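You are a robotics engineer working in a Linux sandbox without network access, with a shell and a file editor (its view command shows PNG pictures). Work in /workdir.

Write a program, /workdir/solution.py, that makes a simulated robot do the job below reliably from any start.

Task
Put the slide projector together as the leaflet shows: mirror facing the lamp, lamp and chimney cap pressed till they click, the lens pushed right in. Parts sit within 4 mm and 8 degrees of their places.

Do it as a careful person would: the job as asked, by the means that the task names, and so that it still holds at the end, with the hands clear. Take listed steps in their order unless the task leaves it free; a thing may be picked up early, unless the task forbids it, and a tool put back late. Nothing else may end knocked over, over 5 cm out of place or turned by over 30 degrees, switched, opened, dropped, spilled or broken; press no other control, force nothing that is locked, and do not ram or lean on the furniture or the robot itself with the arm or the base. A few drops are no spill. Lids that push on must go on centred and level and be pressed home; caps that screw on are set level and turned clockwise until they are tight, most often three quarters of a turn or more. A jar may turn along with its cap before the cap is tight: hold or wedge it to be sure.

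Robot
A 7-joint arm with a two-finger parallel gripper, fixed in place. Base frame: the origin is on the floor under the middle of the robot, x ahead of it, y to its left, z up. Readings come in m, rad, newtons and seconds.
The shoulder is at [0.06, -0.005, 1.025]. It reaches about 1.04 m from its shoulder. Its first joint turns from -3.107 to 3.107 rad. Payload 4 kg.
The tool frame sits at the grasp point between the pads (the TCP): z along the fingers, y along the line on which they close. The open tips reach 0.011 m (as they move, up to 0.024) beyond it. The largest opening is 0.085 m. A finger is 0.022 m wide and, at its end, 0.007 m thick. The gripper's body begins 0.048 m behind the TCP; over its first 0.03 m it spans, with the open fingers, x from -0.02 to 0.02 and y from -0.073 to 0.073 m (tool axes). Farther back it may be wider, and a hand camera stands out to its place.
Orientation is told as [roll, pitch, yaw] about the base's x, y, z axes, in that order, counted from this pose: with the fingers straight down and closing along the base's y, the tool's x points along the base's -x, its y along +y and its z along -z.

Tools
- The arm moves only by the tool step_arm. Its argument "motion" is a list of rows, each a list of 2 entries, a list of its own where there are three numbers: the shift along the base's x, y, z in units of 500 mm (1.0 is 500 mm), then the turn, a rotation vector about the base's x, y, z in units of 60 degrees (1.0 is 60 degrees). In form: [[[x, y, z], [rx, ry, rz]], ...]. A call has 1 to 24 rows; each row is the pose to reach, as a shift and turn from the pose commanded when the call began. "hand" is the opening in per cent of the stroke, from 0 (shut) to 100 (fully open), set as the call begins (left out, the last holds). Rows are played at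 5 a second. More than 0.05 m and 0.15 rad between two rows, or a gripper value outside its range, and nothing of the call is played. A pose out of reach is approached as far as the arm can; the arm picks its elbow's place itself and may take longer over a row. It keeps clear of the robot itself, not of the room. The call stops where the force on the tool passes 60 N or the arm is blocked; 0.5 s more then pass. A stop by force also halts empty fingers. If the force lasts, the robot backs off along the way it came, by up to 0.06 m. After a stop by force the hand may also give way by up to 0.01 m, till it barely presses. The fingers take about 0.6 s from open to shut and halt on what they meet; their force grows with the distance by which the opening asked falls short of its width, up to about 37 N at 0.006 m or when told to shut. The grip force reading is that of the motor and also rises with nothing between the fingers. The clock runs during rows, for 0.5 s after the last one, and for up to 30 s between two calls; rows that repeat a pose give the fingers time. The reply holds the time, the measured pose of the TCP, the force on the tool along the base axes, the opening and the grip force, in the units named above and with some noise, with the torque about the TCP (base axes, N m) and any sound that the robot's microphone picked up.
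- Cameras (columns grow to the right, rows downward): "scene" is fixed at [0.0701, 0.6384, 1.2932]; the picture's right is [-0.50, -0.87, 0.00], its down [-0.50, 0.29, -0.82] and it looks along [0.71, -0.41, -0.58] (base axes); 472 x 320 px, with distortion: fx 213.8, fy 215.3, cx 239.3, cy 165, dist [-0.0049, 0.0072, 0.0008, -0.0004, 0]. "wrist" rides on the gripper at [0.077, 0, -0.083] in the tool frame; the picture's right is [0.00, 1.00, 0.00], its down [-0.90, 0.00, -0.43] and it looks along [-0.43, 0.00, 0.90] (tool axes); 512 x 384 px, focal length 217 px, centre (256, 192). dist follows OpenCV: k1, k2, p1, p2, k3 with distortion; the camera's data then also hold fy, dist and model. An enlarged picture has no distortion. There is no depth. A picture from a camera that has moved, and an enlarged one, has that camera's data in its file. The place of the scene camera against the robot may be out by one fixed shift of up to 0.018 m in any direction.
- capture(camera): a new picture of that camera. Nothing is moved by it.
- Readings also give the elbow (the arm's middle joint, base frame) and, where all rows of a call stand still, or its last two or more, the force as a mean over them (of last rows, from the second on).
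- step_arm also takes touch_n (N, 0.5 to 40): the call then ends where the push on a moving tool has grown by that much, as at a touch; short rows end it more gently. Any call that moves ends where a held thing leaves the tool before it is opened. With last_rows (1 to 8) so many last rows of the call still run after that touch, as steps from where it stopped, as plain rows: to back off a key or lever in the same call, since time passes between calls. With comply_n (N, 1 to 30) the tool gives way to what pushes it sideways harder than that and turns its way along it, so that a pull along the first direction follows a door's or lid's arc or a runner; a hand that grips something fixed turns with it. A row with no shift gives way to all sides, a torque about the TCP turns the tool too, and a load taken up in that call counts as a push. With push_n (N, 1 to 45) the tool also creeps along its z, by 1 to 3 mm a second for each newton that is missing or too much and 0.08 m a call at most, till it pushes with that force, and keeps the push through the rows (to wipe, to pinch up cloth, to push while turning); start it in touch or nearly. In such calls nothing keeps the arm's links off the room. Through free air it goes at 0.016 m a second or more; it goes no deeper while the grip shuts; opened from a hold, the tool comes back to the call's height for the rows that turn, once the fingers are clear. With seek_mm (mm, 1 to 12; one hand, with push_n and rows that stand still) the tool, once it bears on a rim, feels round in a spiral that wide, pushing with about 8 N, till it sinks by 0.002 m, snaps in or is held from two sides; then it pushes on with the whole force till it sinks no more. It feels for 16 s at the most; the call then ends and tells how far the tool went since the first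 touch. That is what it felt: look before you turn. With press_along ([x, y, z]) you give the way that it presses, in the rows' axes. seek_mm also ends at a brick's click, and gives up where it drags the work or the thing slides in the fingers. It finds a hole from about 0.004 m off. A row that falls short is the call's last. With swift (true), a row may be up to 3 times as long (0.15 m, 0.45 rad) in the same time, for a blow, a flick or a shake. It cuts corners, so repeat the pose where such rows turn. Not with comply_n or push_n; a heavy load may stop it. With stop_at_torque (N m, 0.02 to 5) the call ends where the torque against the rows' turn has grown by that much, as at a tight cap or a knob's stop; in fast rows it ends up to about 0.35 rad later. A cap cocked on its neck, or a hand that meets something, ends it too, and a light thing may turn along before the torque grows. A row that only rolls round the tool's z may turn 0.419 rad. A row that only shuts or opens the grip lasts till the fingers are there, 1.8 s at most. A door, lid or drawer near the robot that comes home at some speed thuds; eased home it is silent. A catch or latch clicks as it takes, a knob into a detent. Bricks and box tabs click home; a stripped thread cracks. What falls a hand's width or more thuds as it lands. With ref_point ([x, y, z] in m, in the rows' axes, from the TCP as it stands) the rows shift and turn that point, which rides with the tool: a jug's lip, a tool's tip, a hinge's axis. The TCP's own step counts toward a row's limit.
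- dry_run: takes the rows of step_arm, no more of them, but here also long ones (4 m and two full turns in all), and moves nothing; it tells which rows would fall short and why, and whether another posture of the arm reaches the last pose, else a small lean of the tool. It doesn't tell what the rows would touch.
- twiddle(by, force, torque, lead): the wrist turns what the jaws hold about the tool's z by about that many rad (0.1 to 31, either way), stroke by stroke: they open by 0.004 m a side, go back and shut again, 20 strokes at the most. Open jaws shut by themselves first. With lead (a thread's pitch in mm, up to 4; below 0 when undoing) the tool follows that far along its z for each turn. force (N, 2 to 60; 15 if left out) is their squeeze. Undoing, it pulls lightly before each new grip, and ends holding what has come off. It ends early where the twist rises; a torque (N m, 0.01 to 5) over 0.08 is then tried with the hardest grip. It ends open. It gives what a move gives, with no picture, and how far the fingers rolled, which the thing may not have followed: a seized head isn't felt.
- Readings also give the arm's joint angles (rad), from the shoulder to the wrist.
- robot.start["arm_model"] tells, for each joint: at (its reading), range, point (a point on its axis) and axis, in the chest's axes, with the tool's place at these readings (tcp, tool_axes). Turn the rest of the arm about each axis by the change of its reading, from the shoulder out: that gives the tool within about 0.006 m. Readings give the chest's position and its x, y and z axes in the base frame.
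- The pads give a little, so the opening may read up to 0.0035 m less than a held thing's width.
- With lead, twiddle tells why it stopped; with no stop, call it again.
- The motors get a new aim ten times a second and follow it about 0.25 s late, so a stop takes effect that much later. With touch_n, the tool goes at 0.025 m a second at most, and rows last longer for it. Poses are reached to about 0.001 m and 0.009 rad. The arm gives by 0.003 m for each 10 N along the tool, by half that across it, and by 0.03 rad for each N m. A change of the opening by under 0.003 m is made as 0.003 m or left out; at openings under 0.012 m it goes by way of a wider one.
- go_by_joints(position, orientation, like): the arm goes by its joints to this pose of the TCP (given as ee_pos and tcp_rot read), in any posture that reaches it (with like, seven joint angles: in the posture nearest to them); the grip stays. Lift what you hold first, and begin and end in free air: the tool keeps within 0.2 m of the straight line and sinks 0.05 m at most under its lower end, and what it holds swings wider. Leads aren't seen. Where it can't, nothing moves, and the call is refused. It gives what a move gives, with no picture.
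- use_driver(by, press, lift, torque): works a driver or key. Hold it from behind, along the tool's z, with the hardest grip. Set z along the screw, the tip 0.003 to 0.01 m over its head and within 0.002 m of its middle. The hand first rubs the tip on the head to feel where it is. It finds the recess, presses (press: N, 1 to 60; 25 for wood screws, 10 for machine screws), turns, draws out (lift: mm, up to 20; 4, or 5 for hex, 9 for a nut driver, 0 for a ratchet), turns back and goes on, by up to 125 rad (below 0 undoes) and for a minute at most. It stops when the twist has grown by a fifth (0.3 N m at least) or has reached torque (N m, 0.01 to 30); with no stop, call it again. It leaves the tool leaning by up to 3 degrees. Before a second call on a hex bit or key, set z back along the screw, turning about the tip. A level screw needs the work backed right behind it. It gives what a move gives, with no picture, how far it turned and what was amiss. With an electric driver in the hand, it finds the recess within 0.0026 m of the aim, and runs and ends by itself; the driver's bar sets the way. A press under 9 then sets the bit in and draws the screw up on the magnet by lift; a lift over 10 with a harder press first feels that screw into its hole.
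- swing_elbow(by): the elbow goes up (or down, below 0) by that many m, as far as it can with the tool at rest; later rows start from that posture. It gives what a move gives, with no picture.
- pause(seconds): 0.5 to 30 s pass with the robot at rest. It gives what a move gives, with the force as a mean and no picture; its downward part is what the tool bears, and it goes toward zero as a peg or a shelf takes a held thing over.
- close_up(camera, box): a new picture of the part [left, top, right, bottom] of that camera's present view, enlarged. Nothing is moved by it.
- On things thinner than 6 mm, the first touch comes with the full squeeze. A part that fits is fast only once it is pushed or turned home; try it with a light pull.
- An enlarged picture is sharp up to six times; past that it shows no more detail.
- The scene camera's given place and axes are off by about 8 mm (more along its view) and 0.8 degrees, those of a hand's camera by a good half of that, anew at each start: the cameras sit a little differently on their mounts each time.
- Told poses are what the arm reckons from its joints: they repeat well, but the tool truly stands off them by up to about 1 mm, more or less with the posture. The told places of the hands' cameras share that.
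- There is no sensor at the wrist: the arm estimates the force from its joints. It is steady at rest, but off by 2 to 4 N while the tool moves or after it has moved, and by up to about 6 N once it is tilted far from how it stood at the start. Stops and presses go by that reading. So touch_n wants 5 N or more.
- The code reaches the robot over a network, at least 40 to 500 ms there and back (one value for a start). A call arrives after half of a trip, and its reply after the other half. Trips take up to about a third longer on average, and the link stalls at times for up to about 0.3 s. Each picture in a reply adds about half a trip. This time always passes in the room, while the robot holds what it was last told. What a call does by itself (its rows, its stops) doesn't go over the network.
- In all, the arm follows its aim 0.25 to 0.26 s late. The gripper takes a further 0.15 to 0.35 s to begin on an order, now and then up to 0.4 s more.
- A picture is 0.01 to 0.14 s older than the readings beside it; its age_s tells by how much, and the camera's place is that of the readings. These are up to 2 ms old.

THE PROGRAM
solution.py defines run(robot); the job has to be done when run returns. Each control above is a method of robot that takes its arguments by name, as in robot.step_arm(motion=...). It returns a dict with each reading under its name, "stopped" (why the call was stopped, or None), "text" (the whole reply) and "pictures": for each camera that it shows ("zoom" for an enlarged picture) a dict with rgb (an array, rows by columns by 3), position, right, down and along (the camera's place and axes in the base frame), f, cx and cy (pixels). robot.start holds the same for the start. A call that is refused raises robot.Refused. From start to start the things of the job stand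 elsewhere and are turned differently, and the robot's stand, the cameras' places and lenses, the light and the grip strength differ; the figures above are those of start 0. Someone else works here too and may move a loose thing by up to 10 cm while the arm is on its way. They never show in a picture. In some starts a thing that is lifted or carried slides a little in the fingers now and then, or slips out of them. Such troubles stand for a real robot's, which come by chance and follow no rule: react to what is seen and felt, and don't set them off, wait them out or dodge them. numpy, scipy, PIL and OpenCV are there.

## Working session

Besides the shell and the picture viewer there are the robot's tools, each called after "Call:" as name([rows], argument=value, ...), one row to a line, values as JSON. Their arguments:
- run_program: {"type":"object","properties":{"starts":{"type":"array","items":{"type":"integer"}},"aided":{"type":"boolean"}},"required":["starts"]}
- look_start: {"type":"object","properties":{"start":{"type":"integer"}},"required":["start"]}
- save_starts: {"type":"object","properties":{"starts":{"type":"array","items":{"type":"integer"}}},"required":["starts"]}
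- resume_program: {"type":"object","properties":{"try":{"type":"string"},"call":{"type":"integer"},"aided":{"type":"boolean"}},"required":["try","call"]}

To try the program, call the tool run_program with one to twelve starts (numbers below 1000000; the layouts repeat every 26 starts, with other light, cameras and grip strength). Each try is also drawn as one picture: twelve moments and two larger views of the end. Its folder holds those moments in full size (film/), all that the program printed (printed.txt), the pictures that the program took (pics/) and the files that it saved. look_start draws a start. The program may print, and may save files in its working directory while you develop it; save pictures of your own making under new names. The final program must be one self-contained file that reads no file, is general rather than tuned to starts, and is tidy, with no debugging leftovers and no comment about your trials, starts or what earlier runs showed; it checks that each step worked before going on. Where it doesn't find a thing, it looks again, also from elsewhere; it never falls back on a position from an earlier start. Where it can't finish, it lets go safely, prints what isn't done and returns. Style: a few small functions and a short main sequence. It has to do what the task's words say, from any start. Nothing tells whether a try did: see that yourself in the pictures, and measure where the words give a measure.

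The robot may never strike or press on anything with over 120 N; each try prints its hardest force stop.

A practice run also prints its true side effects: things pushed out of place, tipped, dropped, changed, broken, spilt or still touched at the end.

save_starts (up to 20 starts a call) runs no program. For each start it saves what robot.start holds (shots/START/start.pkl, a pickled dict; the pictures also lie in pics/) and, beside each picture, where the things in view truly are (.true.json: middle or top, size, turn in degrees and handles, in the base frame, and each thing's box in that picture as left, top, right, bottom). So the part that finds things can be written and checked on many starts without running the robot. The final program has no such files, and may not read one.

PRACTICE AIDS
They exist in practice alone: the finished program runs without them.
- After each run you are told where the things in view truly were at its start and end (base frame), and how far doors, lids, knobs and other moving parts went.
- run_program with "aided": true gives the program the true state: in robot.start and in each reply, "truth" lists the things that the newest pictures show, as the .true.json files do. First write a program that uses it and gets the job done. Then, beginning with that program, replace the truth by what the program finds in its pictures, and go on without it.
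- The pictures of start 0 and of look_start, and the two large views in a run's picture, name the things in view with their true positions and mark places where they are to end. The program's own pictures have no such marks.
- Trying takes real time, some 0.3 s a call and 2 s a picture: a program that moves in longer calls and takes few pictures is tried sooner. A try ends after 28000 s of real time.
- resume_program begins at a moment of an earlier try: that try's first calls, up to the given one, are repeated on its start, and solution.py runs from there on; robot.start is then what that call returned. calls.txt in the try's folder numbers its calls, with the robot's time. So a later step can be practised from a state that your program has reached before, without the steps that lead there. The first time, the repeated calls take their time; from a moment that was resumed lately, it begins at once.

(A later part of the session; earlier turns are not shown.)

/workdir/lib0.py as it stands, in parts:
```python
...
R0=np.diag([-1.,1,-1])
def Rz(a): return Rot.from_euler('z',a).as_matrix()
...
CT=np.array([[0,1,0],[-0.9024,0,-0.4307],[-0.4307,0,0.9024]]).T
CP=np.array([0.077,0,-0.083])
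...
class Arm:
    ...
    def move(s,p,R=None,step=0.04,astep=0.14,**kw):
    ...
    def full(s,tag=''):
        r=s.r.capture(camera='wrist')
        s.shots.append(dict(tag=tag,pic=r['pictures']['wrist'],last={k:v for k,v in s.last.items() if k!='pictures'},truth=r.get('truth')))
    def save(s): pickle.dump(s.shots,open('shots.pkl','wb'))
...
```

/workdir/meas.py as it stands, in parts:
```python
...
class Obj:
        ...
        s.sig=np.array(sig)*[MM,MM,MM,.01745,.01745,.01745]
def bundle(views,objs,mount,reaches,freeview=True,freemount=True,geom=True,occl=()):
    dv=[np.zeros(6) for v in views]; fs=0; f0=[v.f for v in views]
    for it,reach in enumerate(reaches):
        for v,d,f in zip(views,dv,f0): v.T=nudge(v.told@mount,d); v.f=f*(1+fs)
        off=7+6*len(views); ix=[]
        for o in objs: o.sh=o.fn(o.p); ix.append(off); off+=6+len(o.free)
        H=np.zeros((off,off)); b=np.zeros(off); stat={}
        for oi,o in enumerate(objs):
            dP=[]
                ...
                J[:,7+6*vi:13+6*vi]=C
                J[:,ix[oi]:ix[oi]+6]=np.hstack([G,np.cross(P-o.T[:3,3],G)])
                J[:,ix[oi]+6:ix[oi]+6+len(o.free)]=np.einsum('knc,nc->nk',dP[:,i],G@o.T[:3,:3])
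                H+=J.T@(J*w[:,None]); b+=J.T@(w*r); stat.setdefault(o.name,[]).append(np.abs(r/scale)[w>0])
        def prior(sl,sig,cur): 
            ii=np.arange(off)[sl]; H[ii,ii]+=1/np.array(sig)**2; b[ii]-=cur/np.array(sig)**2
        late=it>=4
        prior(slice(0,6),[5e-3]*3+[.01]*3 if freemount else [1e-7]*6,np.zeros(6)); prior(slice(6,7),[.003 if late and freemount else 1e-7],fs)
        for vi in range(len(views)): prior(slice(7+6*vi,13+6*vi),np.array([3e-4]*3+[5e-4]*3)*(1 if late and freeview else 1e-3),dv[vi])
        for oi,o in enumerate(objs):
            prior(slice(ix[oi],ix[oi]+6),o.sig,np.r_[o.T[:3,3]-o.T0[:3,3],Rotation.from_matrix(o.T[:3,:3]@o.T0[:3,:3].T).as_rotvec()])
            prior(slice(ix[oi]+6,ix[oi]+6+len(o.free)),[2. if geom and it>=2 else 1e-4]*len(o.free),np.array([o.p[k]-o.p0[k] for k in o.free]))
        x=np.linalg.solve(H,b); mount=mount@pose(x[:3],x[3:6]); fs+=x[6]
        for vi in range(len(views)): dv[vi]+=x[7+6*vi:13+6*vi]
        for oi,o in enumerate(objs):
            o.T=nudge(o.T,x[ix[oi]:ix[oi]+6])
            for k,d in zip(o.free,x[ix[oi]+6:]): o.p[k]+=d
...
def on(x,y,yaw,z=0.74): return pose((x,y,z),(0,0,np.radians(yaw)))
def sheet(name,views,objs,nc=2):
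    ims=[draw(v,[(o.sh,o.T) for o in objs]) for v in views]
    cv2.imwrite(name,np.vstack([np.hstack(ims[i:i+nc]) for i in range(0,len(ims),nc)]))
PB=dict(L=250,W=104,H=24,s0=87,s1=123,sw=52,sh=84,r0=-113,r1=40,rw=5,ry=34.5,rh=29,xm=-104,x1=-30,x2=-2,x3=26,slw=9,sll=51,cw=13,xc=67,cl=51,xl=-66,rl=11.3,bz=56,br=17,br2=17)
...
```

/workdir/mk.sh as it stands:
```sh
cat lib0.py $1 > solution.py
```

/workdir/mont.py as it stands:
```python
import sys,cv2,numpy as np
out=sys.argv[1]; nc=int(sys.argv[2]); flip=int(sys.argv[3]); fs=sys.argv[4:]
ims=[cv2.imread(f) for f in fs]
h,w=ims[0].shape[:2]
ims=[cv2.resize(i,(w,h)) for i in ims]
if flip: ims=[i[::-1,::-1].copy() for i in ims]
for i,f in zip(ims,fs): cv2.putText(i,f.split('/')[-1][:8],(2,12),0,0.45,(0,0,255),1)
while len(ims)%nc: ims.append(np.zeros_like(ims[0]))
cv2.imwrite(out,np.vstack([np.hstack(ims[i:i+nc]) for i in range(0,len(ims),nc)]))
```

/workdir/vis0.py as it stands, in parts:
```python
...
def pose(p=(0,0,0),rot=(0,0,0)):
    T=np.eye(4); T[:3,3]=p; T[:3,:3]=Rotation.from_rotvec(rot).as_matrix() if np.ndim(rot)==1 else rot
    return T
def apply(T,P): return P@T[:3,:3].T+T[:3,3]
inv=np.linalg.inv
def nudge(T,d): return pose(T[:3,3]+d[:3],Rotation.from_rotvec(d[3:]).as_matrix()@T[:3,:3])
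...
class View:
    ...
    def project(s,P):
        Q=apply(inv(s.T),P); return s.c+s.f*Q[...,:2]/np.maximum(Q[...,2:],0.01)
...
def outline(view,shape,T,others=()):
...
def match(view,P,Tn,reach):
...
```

View /workdir/m1.png

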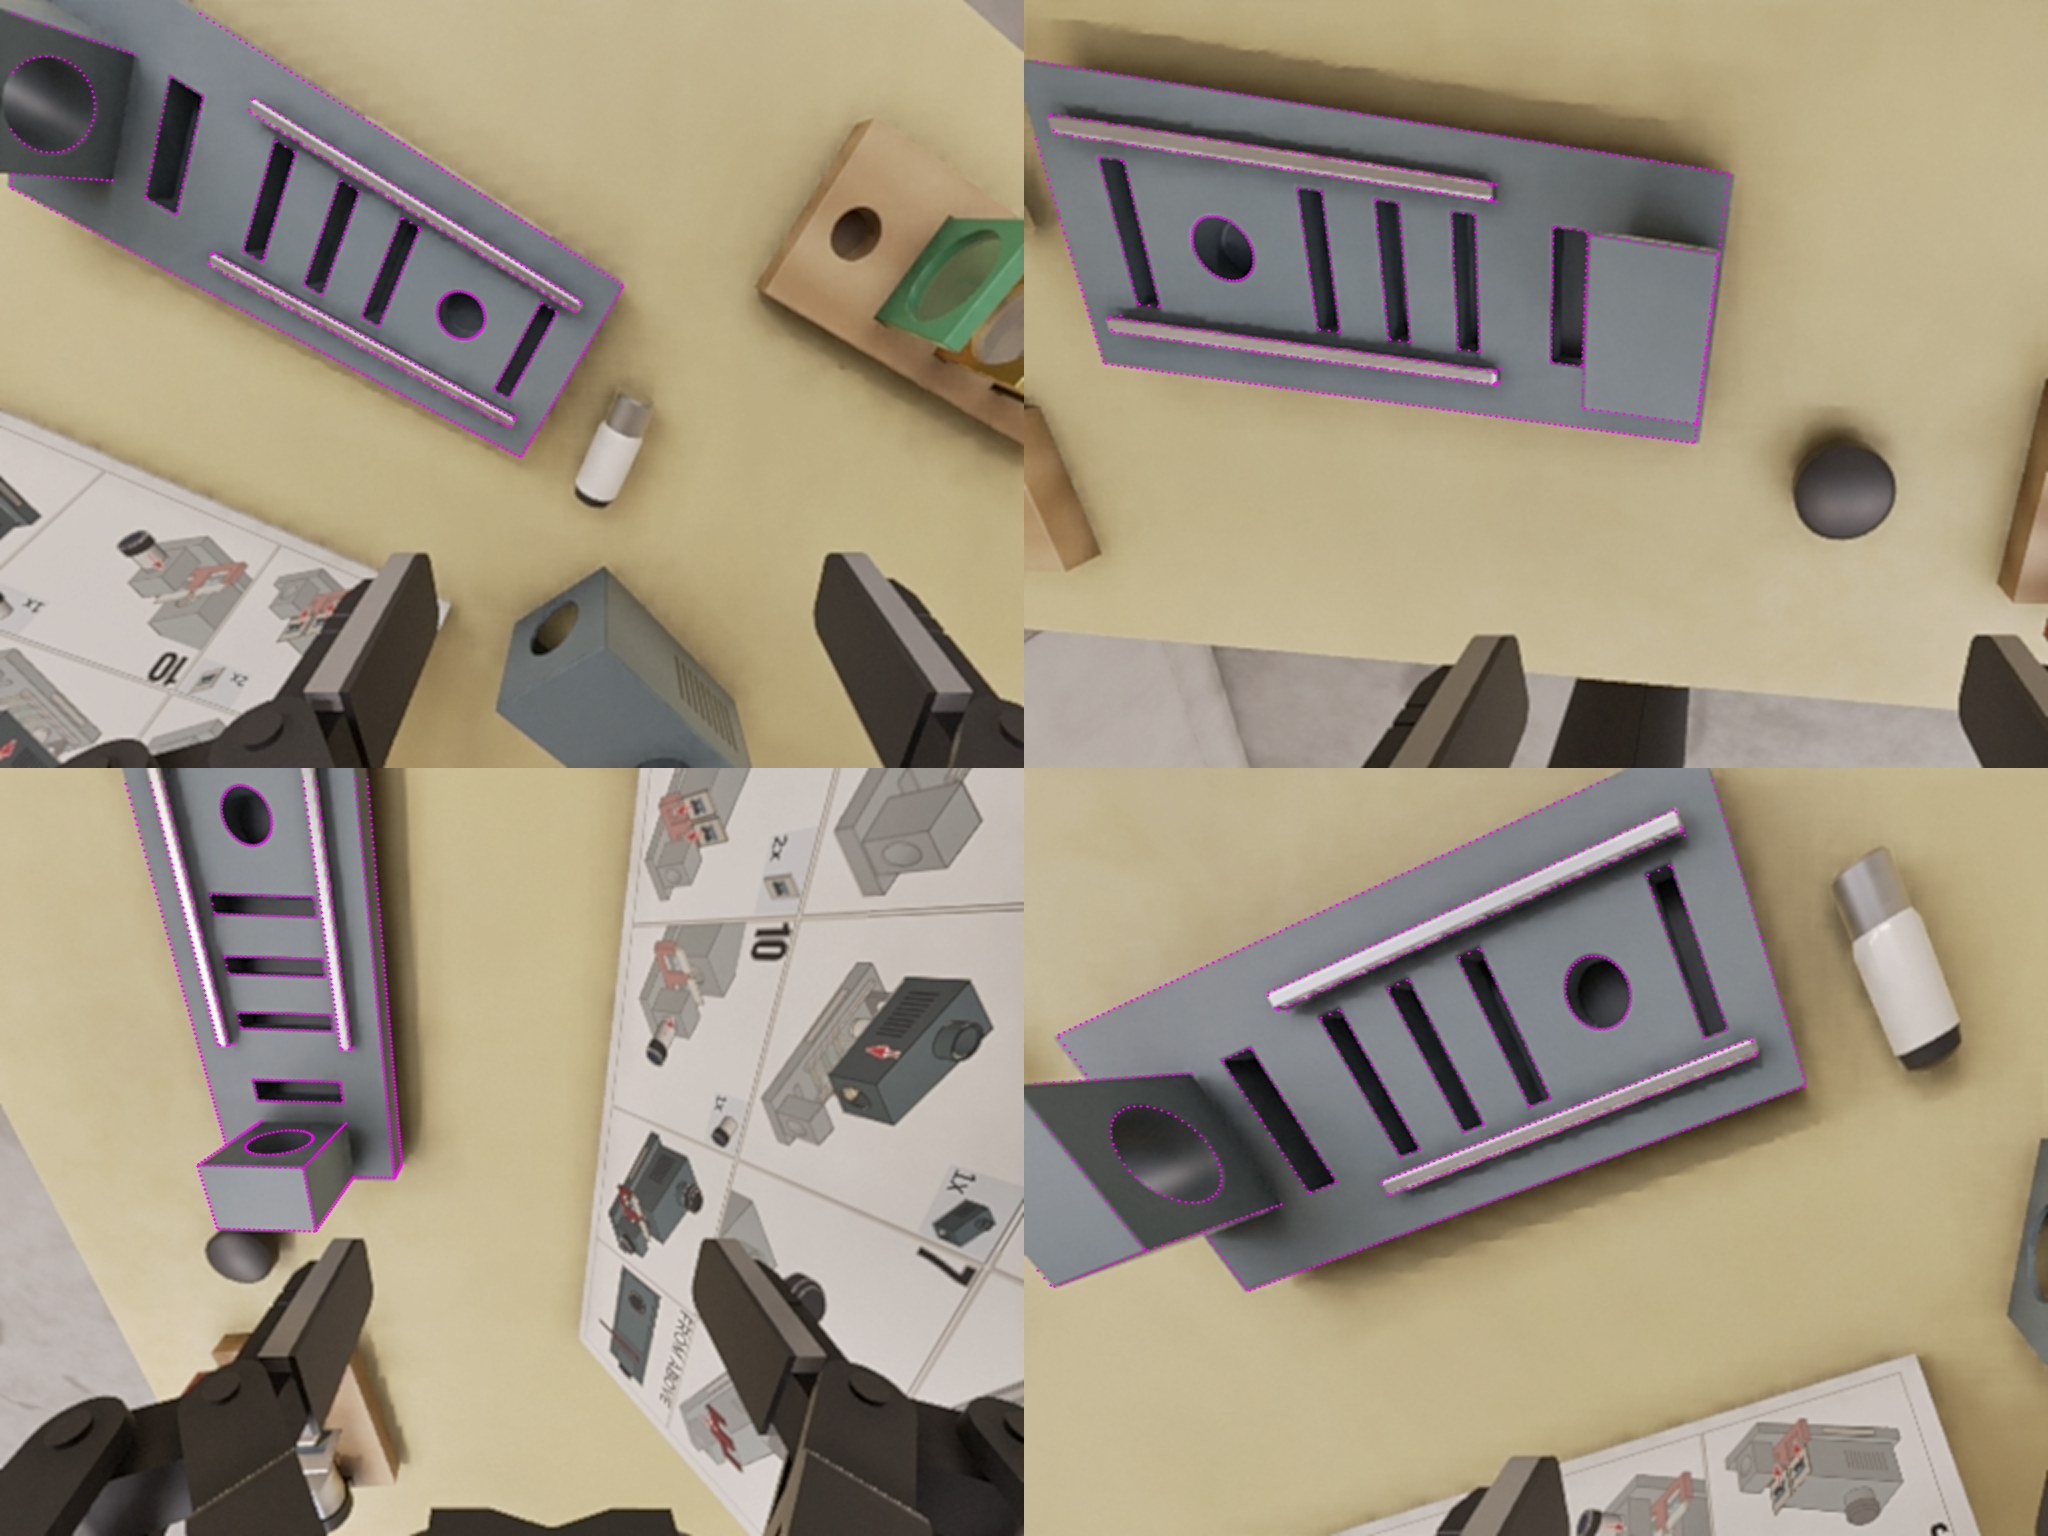

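```bash
cd /workdir; cat > meas2.py <<'E'
from meas import *
S=pickle.load(open('runs/008_start13/shots.pkl','rb'))
V=[View(s['pic']) for s in S]
for v in V: v.see=['base']
PB.update(xm=-100,x1=-29.3,x2=-1,x3=27.3,xc=67.6,s1=125,bz=54,H=23)
for fx in ((),('L','W','sh')):
    B=Obj('base',base,PB,on(.585,.061,-92),fixed=fx,sig=(3,3,1,.2,.2,2))
    m=bundle(V[2:14],[B],np.eye(4),[8,6,4,3,2,2,2,2,1.5,1.5,1.5,1,1,1,1,1,.7,.7,.7,.7])
for s,v in zip(S[2:14],V[2:14]):
    print(s['last']['ee_pos'],s['last']['joint angles'],((v.T-v.told@m)[:3,3]*1e3).round(2))
pickle.dump(m,open('mount13.pkl','wb'))
E
time python meas2.py
```

```text
mount [-2.61  1.59  0.98] [ 0.24 -0.11 -0.11] f -0.002996422282106222 view rms [0.84 0.52 0.2  0.36 0.58 0.25]
base [585.11  61.1  739.92] [  0.02  -0.01 -91.71] med 0.22 {'L': 252.58, 'W': 105.67, 'H': 22.1, 's0': 87.96, 's1': 126.06, 'sw': 51.91, 'sh': 83.35, 'r0': -112.95, 'r1': 40.6, 'rw': 5.79, 'ry': 34.26, 'rh': 28.4, 'xm': -100.98, 'x1': -29.6, 'x2': -1.02, 'x3': 27.56, 'slw': 9.04, 'sll': 51.72, 'cw': 13.31, 'xc': 68.34, 'cl': 52.07, 'xl': -66.35, 'rl': 11.45, 'bz': 52.92, 'br': 16.92, 'br2': 17.0}
mount [-3.24  1.17  3.27] [ 0.29 -0.08 -0.11] f -0.00338013070853606 view rms [1.   0.5  0.28 0.4  0.69 0.35]
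base [585.02  61.05 739.79] [ -0.01  -0.08 -91.71] med 0.25 {'L': 250.0, 'W': 104.0, 'H': 23.72, 's0': 86.82, 's1': 124.53, 'sw': 51.29, 'sh': 84.0, 'r0': -111.98, 'r1': 40.08, 'rw': 5.74, 'ry': 33.91, 'rh': 29.37, 'xm': -99.94, 'x1': -29.4, 'x2': -1.16, 'x3': 27.06, 'slw': 8.93, 'sll': 51.09, 'cw': 13.09, 'xc': 67.32, 'cl': 51.49, 'xl': -65.71, 'rl': 11.32, 'bz': 53.89, 'br': 16.71, 'br2': 17.0}
[0.5771, 0.2058, 0.9322] [0.752, 0.749, 0.733, 1.276, -0.494, 1.299, -2.646] [ 0.3  -0.73  0.18]
[0.7053, -0.0195, 0.9322] [0.192, 0.962, 0.679, 0.794, -0.543, 1.518, -2.356] [-1.88  0.46  0.72]
[0.4473, 0.1063, 0.9319] [0.609, 0.36, 0.457, 1.843, -0.188, 0.979, -1.494] [ 0.51 -0.19  0.06]
[0.7037, 0.1442, 0.9322] [0.34, 0.972, 0.405, 0.691, -0.332, 1.518, -1.51] [-1.    0.45 -0.15]
[0.5371, 0.1046, 0.9315] [0.401, 0.529, 0.295, 1.546, -0.169, 1.089, -0.796] [ 1.18  0.83 -0.16]
[0.535, -0.0756, 0.9323] [-0.086, 0.508, 0.113, 1.564, -0.065, 1.073, 0.326] [ 0.1   0.26 -0.16]
[0.5054, 0.1824, 0.9318] [0.417, 0.51, 0.051, 1.56, -0.03, 1.073, -0.243] [-0.38 -0.11 -0.38]
[0.5488, 0.0072, 0.9322] [-0.073, 0.531, -0.133, 1.532, 0.077, 1.082, 0.899] [-0.9   0.38 -0.14]
[0.7147, -0.0035, 0.9324] [-0.075, 0.958, -0.216, 0.712, 0.178, 1.482, 1.504] [-0.11 -0.15 -0.12]
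[0.4561, -0.0041, 0.9317] [-0.236, 0.354, -0.293, 1.841, 0.122, 0.962, 1.463] [ 2.15 -0.68  0.35]
[0.6919, 0.1591, 0.9321] [0.098, 0.99, -0.503, 0.71, 0.419, 1.515, 2.36] [ 0.15 -0.76 -0.09]
[0.5994, -0.0834, 0.9318] [-0.456, 0.719, -0.565, 1.3, 0.386, 1.225, 2.653] [-0.12  0.24 -0.09]
real	0m5.626s
user	0m10.649s
sys	0m0.180s
```

```bash
cd /workdir; cat > meas3.py <<'E'
from meas import *
from scipy.optimize import least_squares
np.set_printoptions(precision=3,suppress=True,linewidth=160)
S=pickle.load(open('runs/008_start13/shots.pkl','rb'))
V=[View(s['pic']) for s in S]
for v in V: v.see=['base']
PB.update(xm=-100,x1=-29.3,x2=-1,x3=27.3,xc=67.6,s1=125,bz=54,H=23)
B=Obj('base',base,PB,on(.585,.061,-92),sig=(3,3,1,.2,.2,2))
V=V[2:14]
m=bundle(V,[B],np.eye(4),[8,6,4,3,2,2,2,2,1.5,1.5,1.5,1,1,1,1,1,.7,.7,.7,.7])
D=[]
for v in V:
    print(v.f,v.c)
    i=outline(v,B.sh,B.T); P=apply(B.T,B.sh.edges[i,:3]); Tn=B.sh.edges[i,3:6]@B.T[:3,:3].T
    r,w,G=match(v,P,Tn,1.5)
    uv=v.project(P); t=v.project(P+1e-4*Tn)-uv; n=t[:,::-1]*[1,-1]/np.linalg.norm(t,axis=1)[:,None]
    k=w>0.9
    D.append((B.sh.edges[i,:3][k],(uv+r[:,None]*n)[k],n[k]))
f0=[s['pic']['f'] for s in S[2:14]]
for mode in ([1,0,0,0,0,0,0,0],[1,1,0,0,0,0,0,0],[1,1,1,1,0,0,0,0],[1,1,1,1,1,0,0,0],[1,1,1,1,1,1,1,1]):
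  def res(x):
    o=[]; T=nudge(B.T,x[:6]); M=m@pose(x[6:9],x[9:12]); fs,asp,cx,cy,k1,sc,du,dv=x[12:20]*mode
    for v,f,(P,uv,n) in zip(V,f0,D):
        Q=apply(inv(v.told@M)@T,P*(1+sc)); q=Q[:,:2]/Q[:,2:]; q=q*(1+k1*np.sum(q*q,1))[:,None]
        o.append(np.sum((v.c+[du,dv]+f*(q*[1+fs,1+fs+asp]+[cx,cy])-uv)*n,1))
    return np.concatenate(o)
  r=least_squares(res,np.zeros(20),loss='soft_l1',f_scale=0.3,x_scale='jac')
  print(mode,np.median(abs(r.fun)),r.x[6:12]*1e3,r.x[12:]*mode*100)
E
time python meas3.py
```

```text
mount [-2.61  1.59  0.98] [ 0.24 -0.11 -0.11] f -0.002996422282106222 view rms [0.84 0.52 0.2  0.36 0.58 0.25]
base [585.11  61.1  739.92] [  0.02  -0.01 -91.71] med 0.22 {'L': 252.58, 'W': 105.67, 'H': 22.1, 's0': 87.96, 's1': 126.06, 'sw': 51.91, 'sh': 83.35, 'r0': -112.95, 'r1': 40.6, 'rw': 5.79, 'ry': 34.26, 'rh': 28.4, 'xm': -100.98, 'x1': -29.6, 'x2': -1.02, 'x3': 27.56, 'slw': 9.04, 'sll': 51.72, 'cw': 13.31, 'xc': 68.34, 'cl': 52.07, 'xl': -66.35, 'rl': 11.45, 'bz': 52.92, 'br': 16.92, 'br2': 17.0}
254.93381482246545 [302.  226.5]
255.43231661132438 [209.3 227. ]
216.05067529146757 [256. 192.]
216.05067529146757 [256. 192.]
229.0117218018002 [240.6 203.5]
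292.6205500602018 [346.8 260.1]
302.2914847640654 [153.9 268.6]
216.05067529146757 [256. 192.]
216.64887743809834 [256.7 192.5]
216.05067529146757 [256. 192.]
316.94743735651844 [375.6 281.7]
287.336431098297 [171.6 255.3]
[1, 0, 0, 0, 0, 0, 0, 0] 0.5395957586225097 [  -1.33   45.3  -102.26   -6.29    0.77    2.53] [0.99 0.   0.   0.   0.   0.   0.   0.  ]
[1, 1, 0, 0, 0, 0, 0, 0] 0.5166417960084776 [ -1.28  42.4  -89.84  -2.47   0.43   2.32] [-0.28 -0.55  0.    0.    0.    0.    0.    0.  ]
[1, 1, 1, 1, 0, 0, 0, 0] 0.5001732750603396 [ -3.48  40.75 -86.81  -4.84   0.11   2.17] [-0.36 -0.62 -1.    0.13  0.    0.    0.    0.  ]
[1, 1, 1, 1, 1, 0, 0, 0] 0.49814717112691914 [ -3.18  35.1  -73.82  -7.55   1.94   2.73] [-0.58 -0.61 -0.65  0.43 -0.46  0.    0.    0.  ]
[1, 1, 1, 1, 1, 1, 1, 1] 0.35411464839521534 [ -4.43   9.92 -19.23  -5.43   7.19   3.91] [ -2.03   0.23  -0.26  -0.2   -0.38  -1.49 -24.67  88.03]
real	0m4.831s
user	0m8.996s
sys	0m0.236s
```

```bash
cd /workdir; sed -i 's/def bundle(views,objs,mount,reaches,freeview=True/def bundle(views,objs,mount,reaches,freeview=1/; s/(1 if late and freeview else 1e-3)/(freeview if late and freeview else 1e-3)/' meas.py; cat > meas3.py <<'E'
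from meas import *
from scipy.optimize import least_squares
S=pickle.load(open('runs/008_start13/shots.pkl','rb'))
V=[View(s['pic']) for s in S]
for v in V: v.see=['base']
PB.update(xm=-100,x1=-29.3,x2=-1,x3=27.3,xc=67.6,s1=125,bz=54,H=23)
B=Obj('base',base,PB,on(.585,.061,-92),sig=(3,3,1,.2,.2,2),fixed=['L'])
V=V[2:14]
m=bundle(V,[B],np.eye(4),[8,6,4,3,2,2,2,2,1.5,1.5,1.5,1,1,1,1,1,.7,.7,.7,.7],freeview=20)
for s,v in zip(S[2:14],V):
    d=inv(v.told)@v.T
    print(s['last']['ee_pos'],np.round(s['last']['tcp_rot'][2],1),'world',(v.T-v.told@m)[:3,3]*1e3,Rotation.from_matrix(v.T[:3,:3]@(v.told@m)[:3,:3].T).as_rotvec()*1e3,'cam',d[:3,3]*1e3,Rotation.from_matrix(d[:3,:3]).as_rotvec()*1e3)
from lib0 import pose as tp, CT, CP
for s,v in zip(S[2:14],V):
    p,R=tp(s['last']); d=inv(pose(p,R))@v.told
    print(d[:3,3]*1e3,Rotation.from_matrix(d[:3,:3]).as_rotvec(),s['pic']['age_s'])
E
time python meas3.py
```

```text
mount [-2.    1.02  2.88] [ 0.31 -0.25  0.18] f -0.0010590724301768396 view rms [1.66 2.39 1.07 3.32 5.28 1.19]
base [585.08  60.57 740.  ] [ -0.01   0.07 -92.02] med 0.19 {'L': 250.0, 'W': 104.55, 'H': 22.22, 's0': 87.14, 's1': 124.82, 'sw': 51.8, 'sh': 82.74, 'r0': -111.86, 'r1': 40.19, 'rw': 5.73, 'ry': 33.88, 'rh': 28.57, 'xm': -99.96, 'x1': -29.31, 'x2': -1.02, 'x3': 27.29, 'slw': 8.95, 'sll': 51.14, 'cw': 13.18, 'xc': 67.67, 'cl': 51.53, 'xl': -65.69, 'rl': 11.34, 'bz': 52.69, 'br': 16.75, 'br2': 17.0}
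[0.5771, 0.2058, 0.9322] 0.5 world [ 1.08 -1.88 -0.37] [-0.76 -2.41 -0.97] cam [-4.17  0.88  3.22] [ 3.66 -6.37  3.24]
[0.7053, -0.0195, 0.9322] 0.5 world [-1.06  5.81  3.11] [-10.52   4.94   2.78] cam [3.59 4.08 0.89] [14.81 -9.24 -2.26]
[0.4473, 0.1063, 0.9319] 1.7 world [ 2.71 -0.85  0.52] [2.29 4.14 0.08] cam [-4.56  0.14  1.89] [ 2.53 -0.84  4.7 ]
[0.7037, 0.1442, 0.9322] 1.7 world [ 0.49 -1.12 -1.58] [ 0.21  8.88 -2.57] cam [-2.32 -0.72  3.8 ] [3.92 2.53 9.22]
[0.5371, 0.1046, 0.9315] 2.4 world [ 2.2   0.78 -0.11] [ 1.09 -0.21 -0.34] cam [-4.05 -0.04  2.51] [ 4.81 -5.29  3.05]
[0.535, -0.0756, 0.9323] -3.0 world [ 0.15 -0.21 -0.7 ] [2.73 2.88 0.07] cam [-1.78  0.61  3.46] [ 2.81 -6.99  1.79]
[0.5054, 0.1824, 0.9318] -3.0 world [-2.5  -1.52 -0.19] [  1.91 -10.96   0.05] cam [-0.77  3.33  4.2 ] [16.49 -4.86  2.8 ]
[0.5488, 0.0072, 0.9322] -2.2 world [-2.18  0.56 -0.02] [-0.27 -1.14 -0.78] cam [-4.11  1.7   3.23] [ 5.8  -3.63  4.33]
[0.7147, -0.0035, 0.9324] -1.6 world [-0.2  -1.41 -0.63] [-0.33  3.24  0.14] cam [-2.2   2.02  4.06] [ 5.04 -7.15  1.63]
[0.4561, -0.0041, 0.9317] -1.6 world [ 1.81 -0.26 -0.35] [-2.64 -1.44  0.98] cam [-0.19  1.1   3.31] [ 2.75 -2.56  2.88]
[0.6919, 0.1591, 0.9321] -0.4 world [-1.54 -2.46  0.06] [-0.62 -8.1  -0.1 ] cam [-4.85  0.53  2.61] [-2.4  -2.25  4.3 ]
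[0.5994, -0.0834, 0.9318] -0.4 world [-1.28  4.27  0.17] [-1.31 -0.4   0.16] cam [ 1.53 -1.36  1.55] [ 4.53 -5.19  2.54]
[ 76.55  -0.16 -82.65] [-0.35 -0.35  1.54] 0.043
[ 76.43  -0.29 -82.65] [-0.35 -0.35  1.54] 0.029
[ 76.99  -0.58 -82.9 ] [-0.35 -0.35  1.55] 0.045
[ 76.99  -0.57 -82.8 ] [-0.35 -0.35  1.54] 0.022
[ 77.1   -0.17 -82.65] [-0.35 -0.35  1.54] 0.028
[ 77.45   0.25 -82.4 ] [-0.35 -0.35  1.55] 0.022
[ 77.43   0.06 -82.76] [-0.35 -0.35  1.54] 0.045
[ 77.     0.66 -82.72] [-0.35 -0.35  1.54] 0.035
[ 76.8   0.5 -82.6] [-0.35 -0.35  1.54] 0.048
[ 76.8    0.25 -82.6 ] [-0.35 -0.35  1.54] 0.051
[ 76.32   0.24 -82.55] [-0.35 -0.35  1.54] 0.047
[ 76.29   0.45 -82.38] [-0.35 -0.35  1.54] 0.036
real	0m3.257s
user	0m5.881s
sys	0m0.204s
```

```bash
cd /workdir; cat > e1.py <<'E'
def run(robot):
    np.set_printoptions(precision=2,suppress=True,linewidth=160)
    a=Arm(robot)
    P=np.array([0.52,0.06,0.93]); R=Rz(np.pi)@R0
    def err(r):
        p,Q=pose(r); return np.r_[p-P,Rot.from_matrix(Q@R.T).as_rotvec()]*1e3
    def cam():
        a.full('x'); c=a.shots[-1]['pic']; C=np.column_stack([c['right'],c['down'],c['along']])
        print('   cam',(c['position']-P-R@CP)*1e3,Rot.from_matrix(C@(R@CT).T).as_rotvec()*1e3)
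    r=a.move(P,R); print(err(r),r['joint angles']); cam()
    for i in range(4):
        a.last=r=robot.pause(seconds=0.5); print('pause',err(r),r['joint angles'],r['contact_force']); cam()
    for i in range(5):
        r=a.move(P,R); print('again',err(r),r['joint angles'],r['contact_force']); cam()
    for i in range(3):
        r=robot.step_arm(motion=[[[0,0,0],[0,0,0]]]); print('zero',err(r),r['joint angles'],r['contact_force'])
    for i in range(8):
        r=robot.step_arm(motion=[[[0.0006,0,0],[0,0,0]]]); print('+.3x',err(r),r['joint angles'],r['contact_force'])
    for i in range(8):
        r=robot.step_arm(motion=[[[0,0,-0.01],[0,0,0]]]); print('-5z',err(r),r['joint angles'],r['contact_force'])
    a.save()
E
sh mk.sh e1.py
```

```text
(no output)
```

Call:
run_program(starts=[13])

```text
start 13: the program ran to its end; ended at 38 s after 40 calls; force stops 0; side effects: none; picture: runs/009_start13/film.png
truly, at the start (base frame, m): projector base middle [0.585, 0.061, 0.782], turned -92.0 degrees; lamp mirror middle [0.462, 0.38, 0.779], turned -88.0 degrees; condenser lens middle [0.461, 0.418, 0.779], turned -88.0 degrees; heat filter middle [0.465, 0.304, 0.779], turned -88.0 degrees; condenser lens middle [0.464, 0.342, 0.779], turned -88.0 degrees; lamp hood middle [0.763, 0.326, 0.785], turned -112.0 degrees; slide carrier middle [0.507, -0.249, 0.773], turned -84.0 degrees; mountain slide middle [0.523, -0.293, 0.769], turned -84.0 degrees; mountain slide middle [0.527, -0.331, 0.769], turned -84.0 degrees; projection lens middle [0.533, -0.388, 0.781], turned -84.0 degrees; projector lamp middle [0.617, 0.228, 0.753], turned -83.0 degrees; chimney cap middle [0.51, -0.132, 0.751], turned 87.0 degrees; optics block middle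 [0.463, 0.346, 0.75], turned -88.0 degrees
truly, at the end (base frame, m): projector base middle [0.585, 0.061, 0.782], turned -92.0 degrees; lamp mirror middle [0.462, 0.38, 0.779], turned -88.0 degrees; condenser lens middle [0.461, 0.418, 0.779], turned -88.0 degrees; heat filter middle [0.465, 0.304, 0.779], turned -88.0 degrees; condenser lens middle [0.464, 0.342, 0.779], turned -88.0 degrees; lamp hood middle [0.763, 0.326, 0.785], turned -112.0 degrees; slide carrier middle [0.507, -0.249, 0.773], turned -84.0 degrees; mountain slide middle [0.523, -0.293, 0.769], turned -84.0 degrees; mountain slide middle [0.527, -0.331, 0.769], turned -84.0 degrees; projection lens middle [0.533, -0.388, 0.781], turned -84.0 degrees; projector lamp middle [0.617, 0.228, 0.753], turned -83.0 degrees; chimney cap middle [0.51, -0.132, 0.751], turned 87.0 degrees; optics block middle [0.463, 0.346, 0.75], turned -88.0 degrees; projector leaflet middle [0.864, -0.02, 0.873], turned -91.0 degrees; slide block middle [0.526, -0.322, 0.754], turned -84.0 degrees
4, 1.056, 0.01] [1.6, 2.9, 0.3]
   cam [ 0.9  0.  -0.7] [-2.8   2.95 -3.26]
again [-0.2   0.8  -0.3  -2.    3.   -1.59] [0.33, 0.483, 0.297, 1.632, -0.155, 1.052, 0.01] [0.4, 1.7, -0.7]
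   cam [ 0.4  0.6 -0.6] [-2.85  2.86 -3.36]
again [-0.5  -0.4  -0.5   4.02 -4.99  6.6 ] [0.323, 0.478, 0.293, 1.642, -0.157, 1.04, 0.026] [0.5, 2.0, 0.0]
   cam [-0.5 -0.1 -0.6] [ 2.43 -4.23  5.33]
zero [-0.5  -0.4  -0.3   4.02 -4.99  6.6 ] [0.323, 0.478, 0.293, 1.642, -0.157, 1.04, 0.026] [0.6, 2.0, 0.1]
zero [-0.5  -0.4  -0.4   4.02 -4.99  6.6 ] [0.323, 0.478, 0.293, 1.642, -0.157, 1.04, 0.026] [0.6, 1.9, 0.1]
zero [-0.5  -0.4  -0.4   4.02 -4.99  6.6 ] [0.323, 0.478, 0.293, 1.642, -0.157, 1.04, 0.026] [0.7, 2.0, 0.0]
+.3x [-0.5  -0.4  -0.4   4.02 -4.99  6.6 ] [0.323, 0.478, 0.293, 1.642, -0.157, 1.04, 0.026] [0.6, 2.0, 0.1]
+.3x [ 0.4   0.   -0.6   4.02 -4.99  6.6 ] [0.325, 0.48, 0.293, 1.639, -0.159, 1.042, 0.024] [1.3, 0.6, -0.2]
+.3x [ 0.3   0.   -0.7   4.02 -4.99  6.6 ] [0.325, 0.48, 0.293, 1.639, -0.159, 1.042, 0.024] [1.3, 0.4, 0.0]
+.3x [ 0.8  -0.7  -0.6   4.02 -4.99  6.6 ] [0.321, 0.48, 0.293, 1.637, -0.159, 1.042, 0.026] [0.0, 2.5, 0.4]
+.3x [ 0.8  -0.7  -0.6   4.02 -4.99  6.6 ] [0.321, 0.48, 0.293, 1.637, -0.159, 1.042, 0.026] [-0.1, 2.5, 0.5]
+.3x [ 1.9   0.   -0.3   4.02 -4.99  6.6 ] [0.323, 0.482, 0.293, 1.634, -0.159, 1.044, 0.026] [-0.1, 1.2, -0.5]
+.3x [ 1.9   0.   -0.3   4.02 -4.99  6.6 ] [0.323, 0.482, 0.293, 1.634, -0.159, 1.044, 0.026] [0.0, 1.0, -0.5]
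+.3x [ 1.9   0.   -0.3   4.02 -4.99  6.6 ] [0.323, 0.482, 0.293, 1.634, -0.159, 1.044, 0.026] [0.0, 1.1, -0.4]
-5z [ 2.1  -0.1  -5.4   4.02 -4.99  6.6 ] [0.321, 0.489, 0.291, 1.641, -0.161, 1.03, 0.028] [0.6, 0.8, 0.6]
-5z [  2.     0.1  -10.2    4.01  -2.99   6.6 ] [0.319, 0.496, 0.29, 1.648, -0.162, 1.019, 0.03] [1.8, 0.6, 2.3]
-5z [  2.1   -0.2  -15.4    4.02  -4.99   6.6 ] [0.318, 0.501, 0.288, 1.656, -0.166, 1.002, 0.031] [0.2, 1.7, 2.5]
-5z [  2.    -0.1  -20.1    4.01  -2.99   6.6 ] [0.316, 0.508, 0.286, 1.663, -0.168, 0.99, 0.033] [1.0, 1.5, 2.3]
-5z [  2.5   -0.1  -25.6    4.02  -4.99   6.6 ] [0.314, 0.515, 0.283, 1.67, -0.169, 0.976, 0.037] [1.3, 2.7, 0.1]
-5z [  2.6   -0.1  -30.4    2.01  -2.99   6.6 ] [0.314, 0.522, 0.281, 1.676, -0.173, 0.963, 0.038] [1.3, 1.6, 3.3]
-5z [  2.2   -0.4  -35.6    4.01  -2.99   6.6 ] [0.311, 0.529, 0.279, 1.684, -0.175, 0.948, 0.04] [0.3, 1.0, 2.4]
-5z [  2.6   -0.4  -40.1    4.02  -4.99   6.6 ] [0.311, 0.536, 0.278, 1.689, -0.178, 0.935, 0.042] [0.9, 1.0, 3.4]
```

```bash
cd /workdir; cat runs/009_start13/printed.txt
```

```text
[ 0.1   0.8   0.4   1.99 -2.01 -5.59] [0.328, 0.48, 0.298, 1.634, -0.159, 1.049, 0.01]
   cam [ 0.1  0.4 -0.1] [ 0.16 -1.29 -6.07]
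pause [-0.1   0.8   0.4   1.   -2.   -3.59] [0.33, 0.48, 0.298, 1.635, -0.157, 1.049, 0.012] [-0.6, 1.1, 0.4]
   cam [0.1 0.5 0.1] [ 0.1  -1.74 -5.33]
pause [-0.1   0.8   0.4   1.   -2.   -3.59] [0.33, 0.48, 0.297, 1.635, -0.157, 1.049, 0.012] [-0.6, 1.2, 0.5]
   cam [0.1 0.5 0.1] [ 0.05 -1.7  -5.31]
pause [-0.1   0.8   0.4   1.   -2.   -3.59] [0.33, 0.48, 0.297, 1.635, -0.157, 1.049, 0.012] [-0.7, 1.0, 0.4]
   cam [0.1 0.5 0.1] [ 0.03 -1.7  -5.41]
pause [-0.1   0.8   0.4   1.   -2.   -3.59] [0.33, 0.48, 0.298, 1.635, -0.157, 1.049, 0.012] [-0.7, 1.1, 0.4]
   cam [0.1 0.5 0.1] [ 0.05 -1.7  -5.31]
again [ 0.5   0.   -0.7   1.   -2.   -3.59] [0.326, 0.482, 0.297, 1.635, -0.159, 1.047, 0.014] [-0.2, 0.9, 1.1]
   cam [ 0.7 -0.4 -0.8] [ 0.19 -1.03 -5.4 ]
again [-0.3  -0.5   0.6   2.01 -1.99  5.59] [0.325, 0.478, 0.295, 1.637, -0.157, 1.047, 0.023] [1.6, 0.3, 0.7]
   cam [-0.  -0.2  0.2] [ 0.44 -1.72  3.26]
again [ 0.2  -0.4   0.1  -2.99  3.01 -3.59] [0.328, 0.483, 0.298, 1.63, -0.154, 1.056, 0.01] [1.6, 2.9, 0.3]
   cam [ 0.9  0.  -0.7] [-2.8   2.95 -3.26]
again [-0.2   0.8  -0.3  -2.    3.   -1.59] [0.33, 0.483, 0.297, 1.632, -0.155, 1.052, 0.01] [0.4, 1.7, -0.7]
   cam [ 0.4  0.6 -0.6] [-2.85  2.86 -3.36]
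again [-0.5  -0.4  -0.5   4.02 -4.99  6.6 ] [0.323, 0.478, 0.293, 1.642, -0.157, 1.04, 0.026] [0.5, 2.0, 0.0]
   cam [-0.5 -0.1 -0.6] [ 2.43 -4.23  5.33]
zero [-0.5  -0.4  -0.3   4.02 -4.99  6.6 ] [0.323, 0.478, 0.293, 1.642, -0.157, 1.04, 0.026] [0.6, 2.0, 0.1]
zero [-0.5  -0.4  -0.4   4.02 -4.99  6.6 ] [0.323, 0.478, 0.293, 1.642, -0.157, 1.04, 0.026] [0.6, 1.9, 0.1]
zero [-0.5  -0.4  -0.4   4.02 -4.99  6.6 ] [0.323, 0.478, 0.293, 1.642, -0.157, 1.04, 0.026] [0.7, 2.0, 0.0]
+.3x [-0.5  -0.4  -0.4   4.02 -4.99  6.6 ] [0.323, 0.478, 0.293, 1.642, -0.157, 1.04, 0.026] [0.6, 2.0, 0.1]
+.3x [ 0.4   0.   -0.6   4.02 -4.99  6.6 ] [0.325, 0.48, 0.293, 1.639, -0.159, 1.042, 0.024] [1.3, 0.6, -0.2]
+.3x [ 0.3   0.   -0.7   4.02 -4.99  6.6 ] [0.325, 0.48, 0.293, 1.639, -0.159, 1.042, 0.024] [1.3, 0.4, 0.0]
+.3x [ 0.8  -0.7  -0.6   4.02 -4.99  6.6 ] [0.321, 0.48, 0.293, 1.637, -0.159, 1.042, 0.026] [0.0, 2.5, 0.4]
+.3x [ 0.8  -0.7  -0.6   4.02 -4.99  6.6 ] [0.321, 0.48, 0.293, 1.637, -0.159, 1.042, 0.026] [-0.1, 2.5, 0.5]
+.3x [ 1.9   0.   -0.3   4.02 -4.99  6.6 ] [0.323, 0.482, 0.293, 1.634, -0.159, 1.044, 0.026] [-0.1, 1.2, -0.5]
+.3x [ 1.9   0.   -0.3   4.02 -4.99  6.6 ] [0.323, 0.482, 0.293, 1.634, -0.159, 1.044, 0.026] [0.0, 1.0, -0.5]
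+.3x [ 1.9   0.   -0.3   4.02 -4.99  6.6 ] [0.323, 0.482, 0.293, 1.634, -0.159, 1.044, 0.026] [0.0, 1.1, -0.4]
-5z [ 2.1  -0.1  -5.4   4.02 -4.99  6.6 ] [0.321, 0.489, 0.291, 1.641, -0.161, 1.03, 0.028] [0.6, 0.8, 0.6]
-5z [  2.     0.1  -10.2    4.01  -2.99   6.6 ] [0.319, 0.496, 0.29, 1.648, -0.162, 1.019, 0.03] [1.8, 0.6, 2.3]
-5z [  2.1   -0.2  -15.4    4.02  -4.99   6.6 ] [0.318, 0.501, 0.288, 1.656, -0.166, 1.002, 0.031] [0.2, 1.7, 2.5]
-5z [  2.    -0.1  -20.1    4.01  -2.99   6.6 ] [0.316, 0.508, 0.286, 1.663, -0.168, 0.99, 0.033] [1.0, 1.5, 2.3]
-5z [  2.5   -0.1  -25.6    4.02  -4.99   6.6 ] [0.314, 0.515, 0.283, 1.67, -0.169, 0.976, 0.037] [1.3, 2.7, 0.1]
-5z [  2.6   -0.1  -30.4    2.01  -2.99   6.6 ] [0.314, 0.522, 0.281, 1.676, -0.173, 0.963, 0.038] [1.3, 1.6, 3.3]
-5z [  2.2   -0.4  -35.6    4.01  -2.99   6.6 ] [0.311, 0.529, 0.279, 1.684, -0.175, 0.948, 0.04] [0.3, 1.0, 2.4]
-5z [  2.6   -0.4  -40.1    4.02  -4.99   6.6 ] [0.311, 0.536, 0.278, 1.689, -0.178, 0.935, 0.042] [0.9, 1.0, 3.4]
```

```bash
cd /workdir; cat > meas4.py <<'E'
from meas import *
S=pickle.load(open('runs/008_start13/shots.pkl','rb'))
V=[View(s['pic']) for s in S]
m=pose((-.0024,.0014,.002),np.radians([.25,-.1,-.1]))
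RR=[5,4,3,3,2,2,2,2,1.5,1.5,1.5,1,1,1,1,1,.7,.7,.7,.7]
which=sys.argv[1]
if which=='o':
    PP=dict(T=8,W=50,H=71,z=48,r=19)
    O=[Obj('ob',oblock,dict(L=200,W=80,H=20,x=78,r=11.3),on(.463,.346,-88),fixed=['L'])]
    for n,x,y,f in (('c1',.461,.418,plate),('m',.462,.380,mirror),('c2',.464,.342,plate),('f',.465,.304,plate)):
        O.append(Obj(n,f,PP,on(x,y,-88,.744),sig=(3,3,.05,.5,1,2)))
    W=V[14:26]
if which=='s':
    O=[Obj('sb',sblock,dict(L=200,W=110,H=20),on(.526,-.322,-84),fixed=['L'])]
    O.append(Obj('car',carrier,dict(T=12,L=126,z0=17,z1=27,H=58,pw=11,cw=22,ty=0,g=4,g0=4,g1=56),on(.507,-.249,-84,.744),sig=(3,3,.05,.5,1,2),fixed=['ty']))
    for n,x,y in (('s1',.523,-.293),('s2',.527,-.331)): O.append(Obj(n,slide,dict(T=3,W=50,H=50),on(x,y,-84,.744),sig=(3,3,.05,.5,1,2)))
    O.append(Obj('lens',lens,dict(r0=14.5,r=16,ch=2,z1=40,R=20,L=58),on(.533,-.388,-84,.781)@pose((-.029,0,0),(0,np.pi/2,0)),sig=(3,3,1,.5,1,2)))
    W=V[26:38]
if which=='l':
    O=[Obj('lamp',lamp,dict(r0=9.5,r=10.5,z1=18,R=12.5,z2=23,z3=60,z4=66,rt=6,L=71),on(.617,.228,-83-90,.7525)@pose((-.0355,0,0),(0,np.pi/2,0)),sig=(3,3,1,1,1,20))]
    if len(sys.argv)>2: O[0].T=O[0].T0=on(.617,.228,-83+90,.7525)@pose((-.0355,0,0),(0,np.pi/2,0))
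    W=V[38:50]
if which=='c':
    O=[Obj('cap',cap,dict(r=15,z1=8,R=24,z2=19,rt=16,L=23),on(.510,-.132,0))]
    W=V[50:62]
if which=='h':
    O=[Obj('hood',hood,dict(L=159,W=80,H=70,R=19,r=15,x=-42,top=90,bz=30,br=17),on(.763,.326,-112))]
    W=V[62:74]
for v in W: v.see=[o.name for o in O]
bundle(W,O,m,RR,freeview=3,freemount=False)
sheet('m1.png',[W[i] for i in (1,4,5,8)],O)
E
for w in o s c h; do python meas4.py $w; cp m1.png m$w.png; done; python meas4.py l 1; cp m1.png ml.png; python mont.py m1.png 2 0 mo.png ms.png ml.png mh.png; python -c "
import cv2;cv2.imwrite('m1.png',cv2.resize(cv2.imread('m1.png'),None,fx=.5,fy=.5,interpolation=cv2.INTER_AREA))"
```

```text
mount [-2.4  1.4  2. ] [ 0.25 -0.1  -0.1 ] f -6.925404203729238e-12 view rms [1.2  1.14 1.03 0.62 0.6  0.73]
ob [463.66 345.49 740.  ] [  0.    -0.   -88.15] med 0.21 {'L': 200.0, 'W': 80.03, 'H': 20.15, 'x': 78.21, 'r': 11.4}
c1 [460.91 417.75 744.  ] [ -0.23   0.2  -87.3 ] med 0.4 {'T': 8.04, 'W': 49.5, 'H': 71.29, 'z': 48.58, 'r': 19.09}
m [462.54 379.76 744.  ] [  0.03  -0.04 -88.21] med 0.35 {'T': 7.49, 'W': 49.65, 'H': 71.51, 'z': 48.14, 'r': 19.83}
c2 [463.85 341.64 744.  ] [  0.02  -0.02 -88.11] med 0.34 {'T': 7.76, 'W': 49.2, 'H': 71.38, 'z': 47.9, 'r': 19.24}
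f [465.05 303.52 744.  ] [ -0.03   0.04 -88.14] med 0.23 {'T': 7.48, 'W': 49.62, 'H': 71.32, 'z': 46.62, 'r': 20.11}
mount [-2.4  1.4  2. ] [ 0.25 -0.1  -0.1 ] f -1.4023092778085753e-11 view rms [0.65 0.5  0.87 0.67 0.69 0.42]
sb [ 525.89 -320.78  739.99] [  0.    -0.   -83.93] med 0.18 {'L': 200.0, 'W': 111.81, 'H': 19.15}
car [ 506.93 -247.55  744.  ] [ -0.     0.17 -83.96] med 0.27 {'T': 12.06, 'L': 127.08, 'z0': 15.56, 'z1': 28.33, 'H': 57.67, 'pw': 12.36, 'cw': 24.37, 'ty': 0.0, 'g': 3.89, 'g0': 5.62, 'g1': 57.16}
s1 [ 522.69 -292.56  744.  ] [ -0.3    0.67 -83.88] med 0.24 {'T': 3.24, 'W': 50.2, 'H': 49.86}
s2 [ 526.89 -330.59  744.  ] [ -0.05   0.95 -83.98] med 0.19 {'T': 3.15, 'W': 50.27, 'H': 49.81}
lens [ 530.02 -359.5   780.23] [144.65  89.71  60.61] med 0.3 {'r0': 14.34, 'r': 16.28, 'ch': 2.02, 'z1': 38.76, 'R': 19.97, 'L': 58.44}
mount [-2.4  1.4  2. ] [ 0.25 -0.1  -0.1 ] f -5.169273918575547e-12 view rms [0.79 0.65 0.24 0.38 0.47 0.14]
cap [ 510.05 -132.77  740.  ] [ 0.    0.   -0.37] med 0.07 {'r': 15.0, 'z1': 5.6, 'R': 24.33, 'z2': 16.82, 'rt': 15.85, 'L': 23.08}
mount [-2.4  1.4  2. ] [ 0.25 -0.1  -0.1 ] f -7.397227775959201e-12 view rms [0.85 0.82 0.88 0.81 1.07 0.74]
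hood [762.59 325.68 740.  ] [   0.     -0.01 -112.14] med 0.17 {'L': 159.65, 'W': 80.52, 'H': 69.74, 'R': 19.01, 'r': 15.22, 'x': -43.07, 'top': 88.86, 'bz': 30.58, 'br': 18.54}
mount [-2.4  1.4  2. ] [ 0.25 -0.1  -0.1 ] f -5.263102530808643e-12 view rms [0.59 0.75 0.25 0.44 0.35 0.35]
lamp [581.71 222.68 751.58] [-153.1    89.87 -145.67] med 0.12 {'r0': 9.65, 'r': 11.16, 'z1': 20.23, 'R': 12.74, 'z2': 22.8, 'z3': 60.92, 'z4': 66.75, 'rt': 5.24, 'L': 71.84}
```

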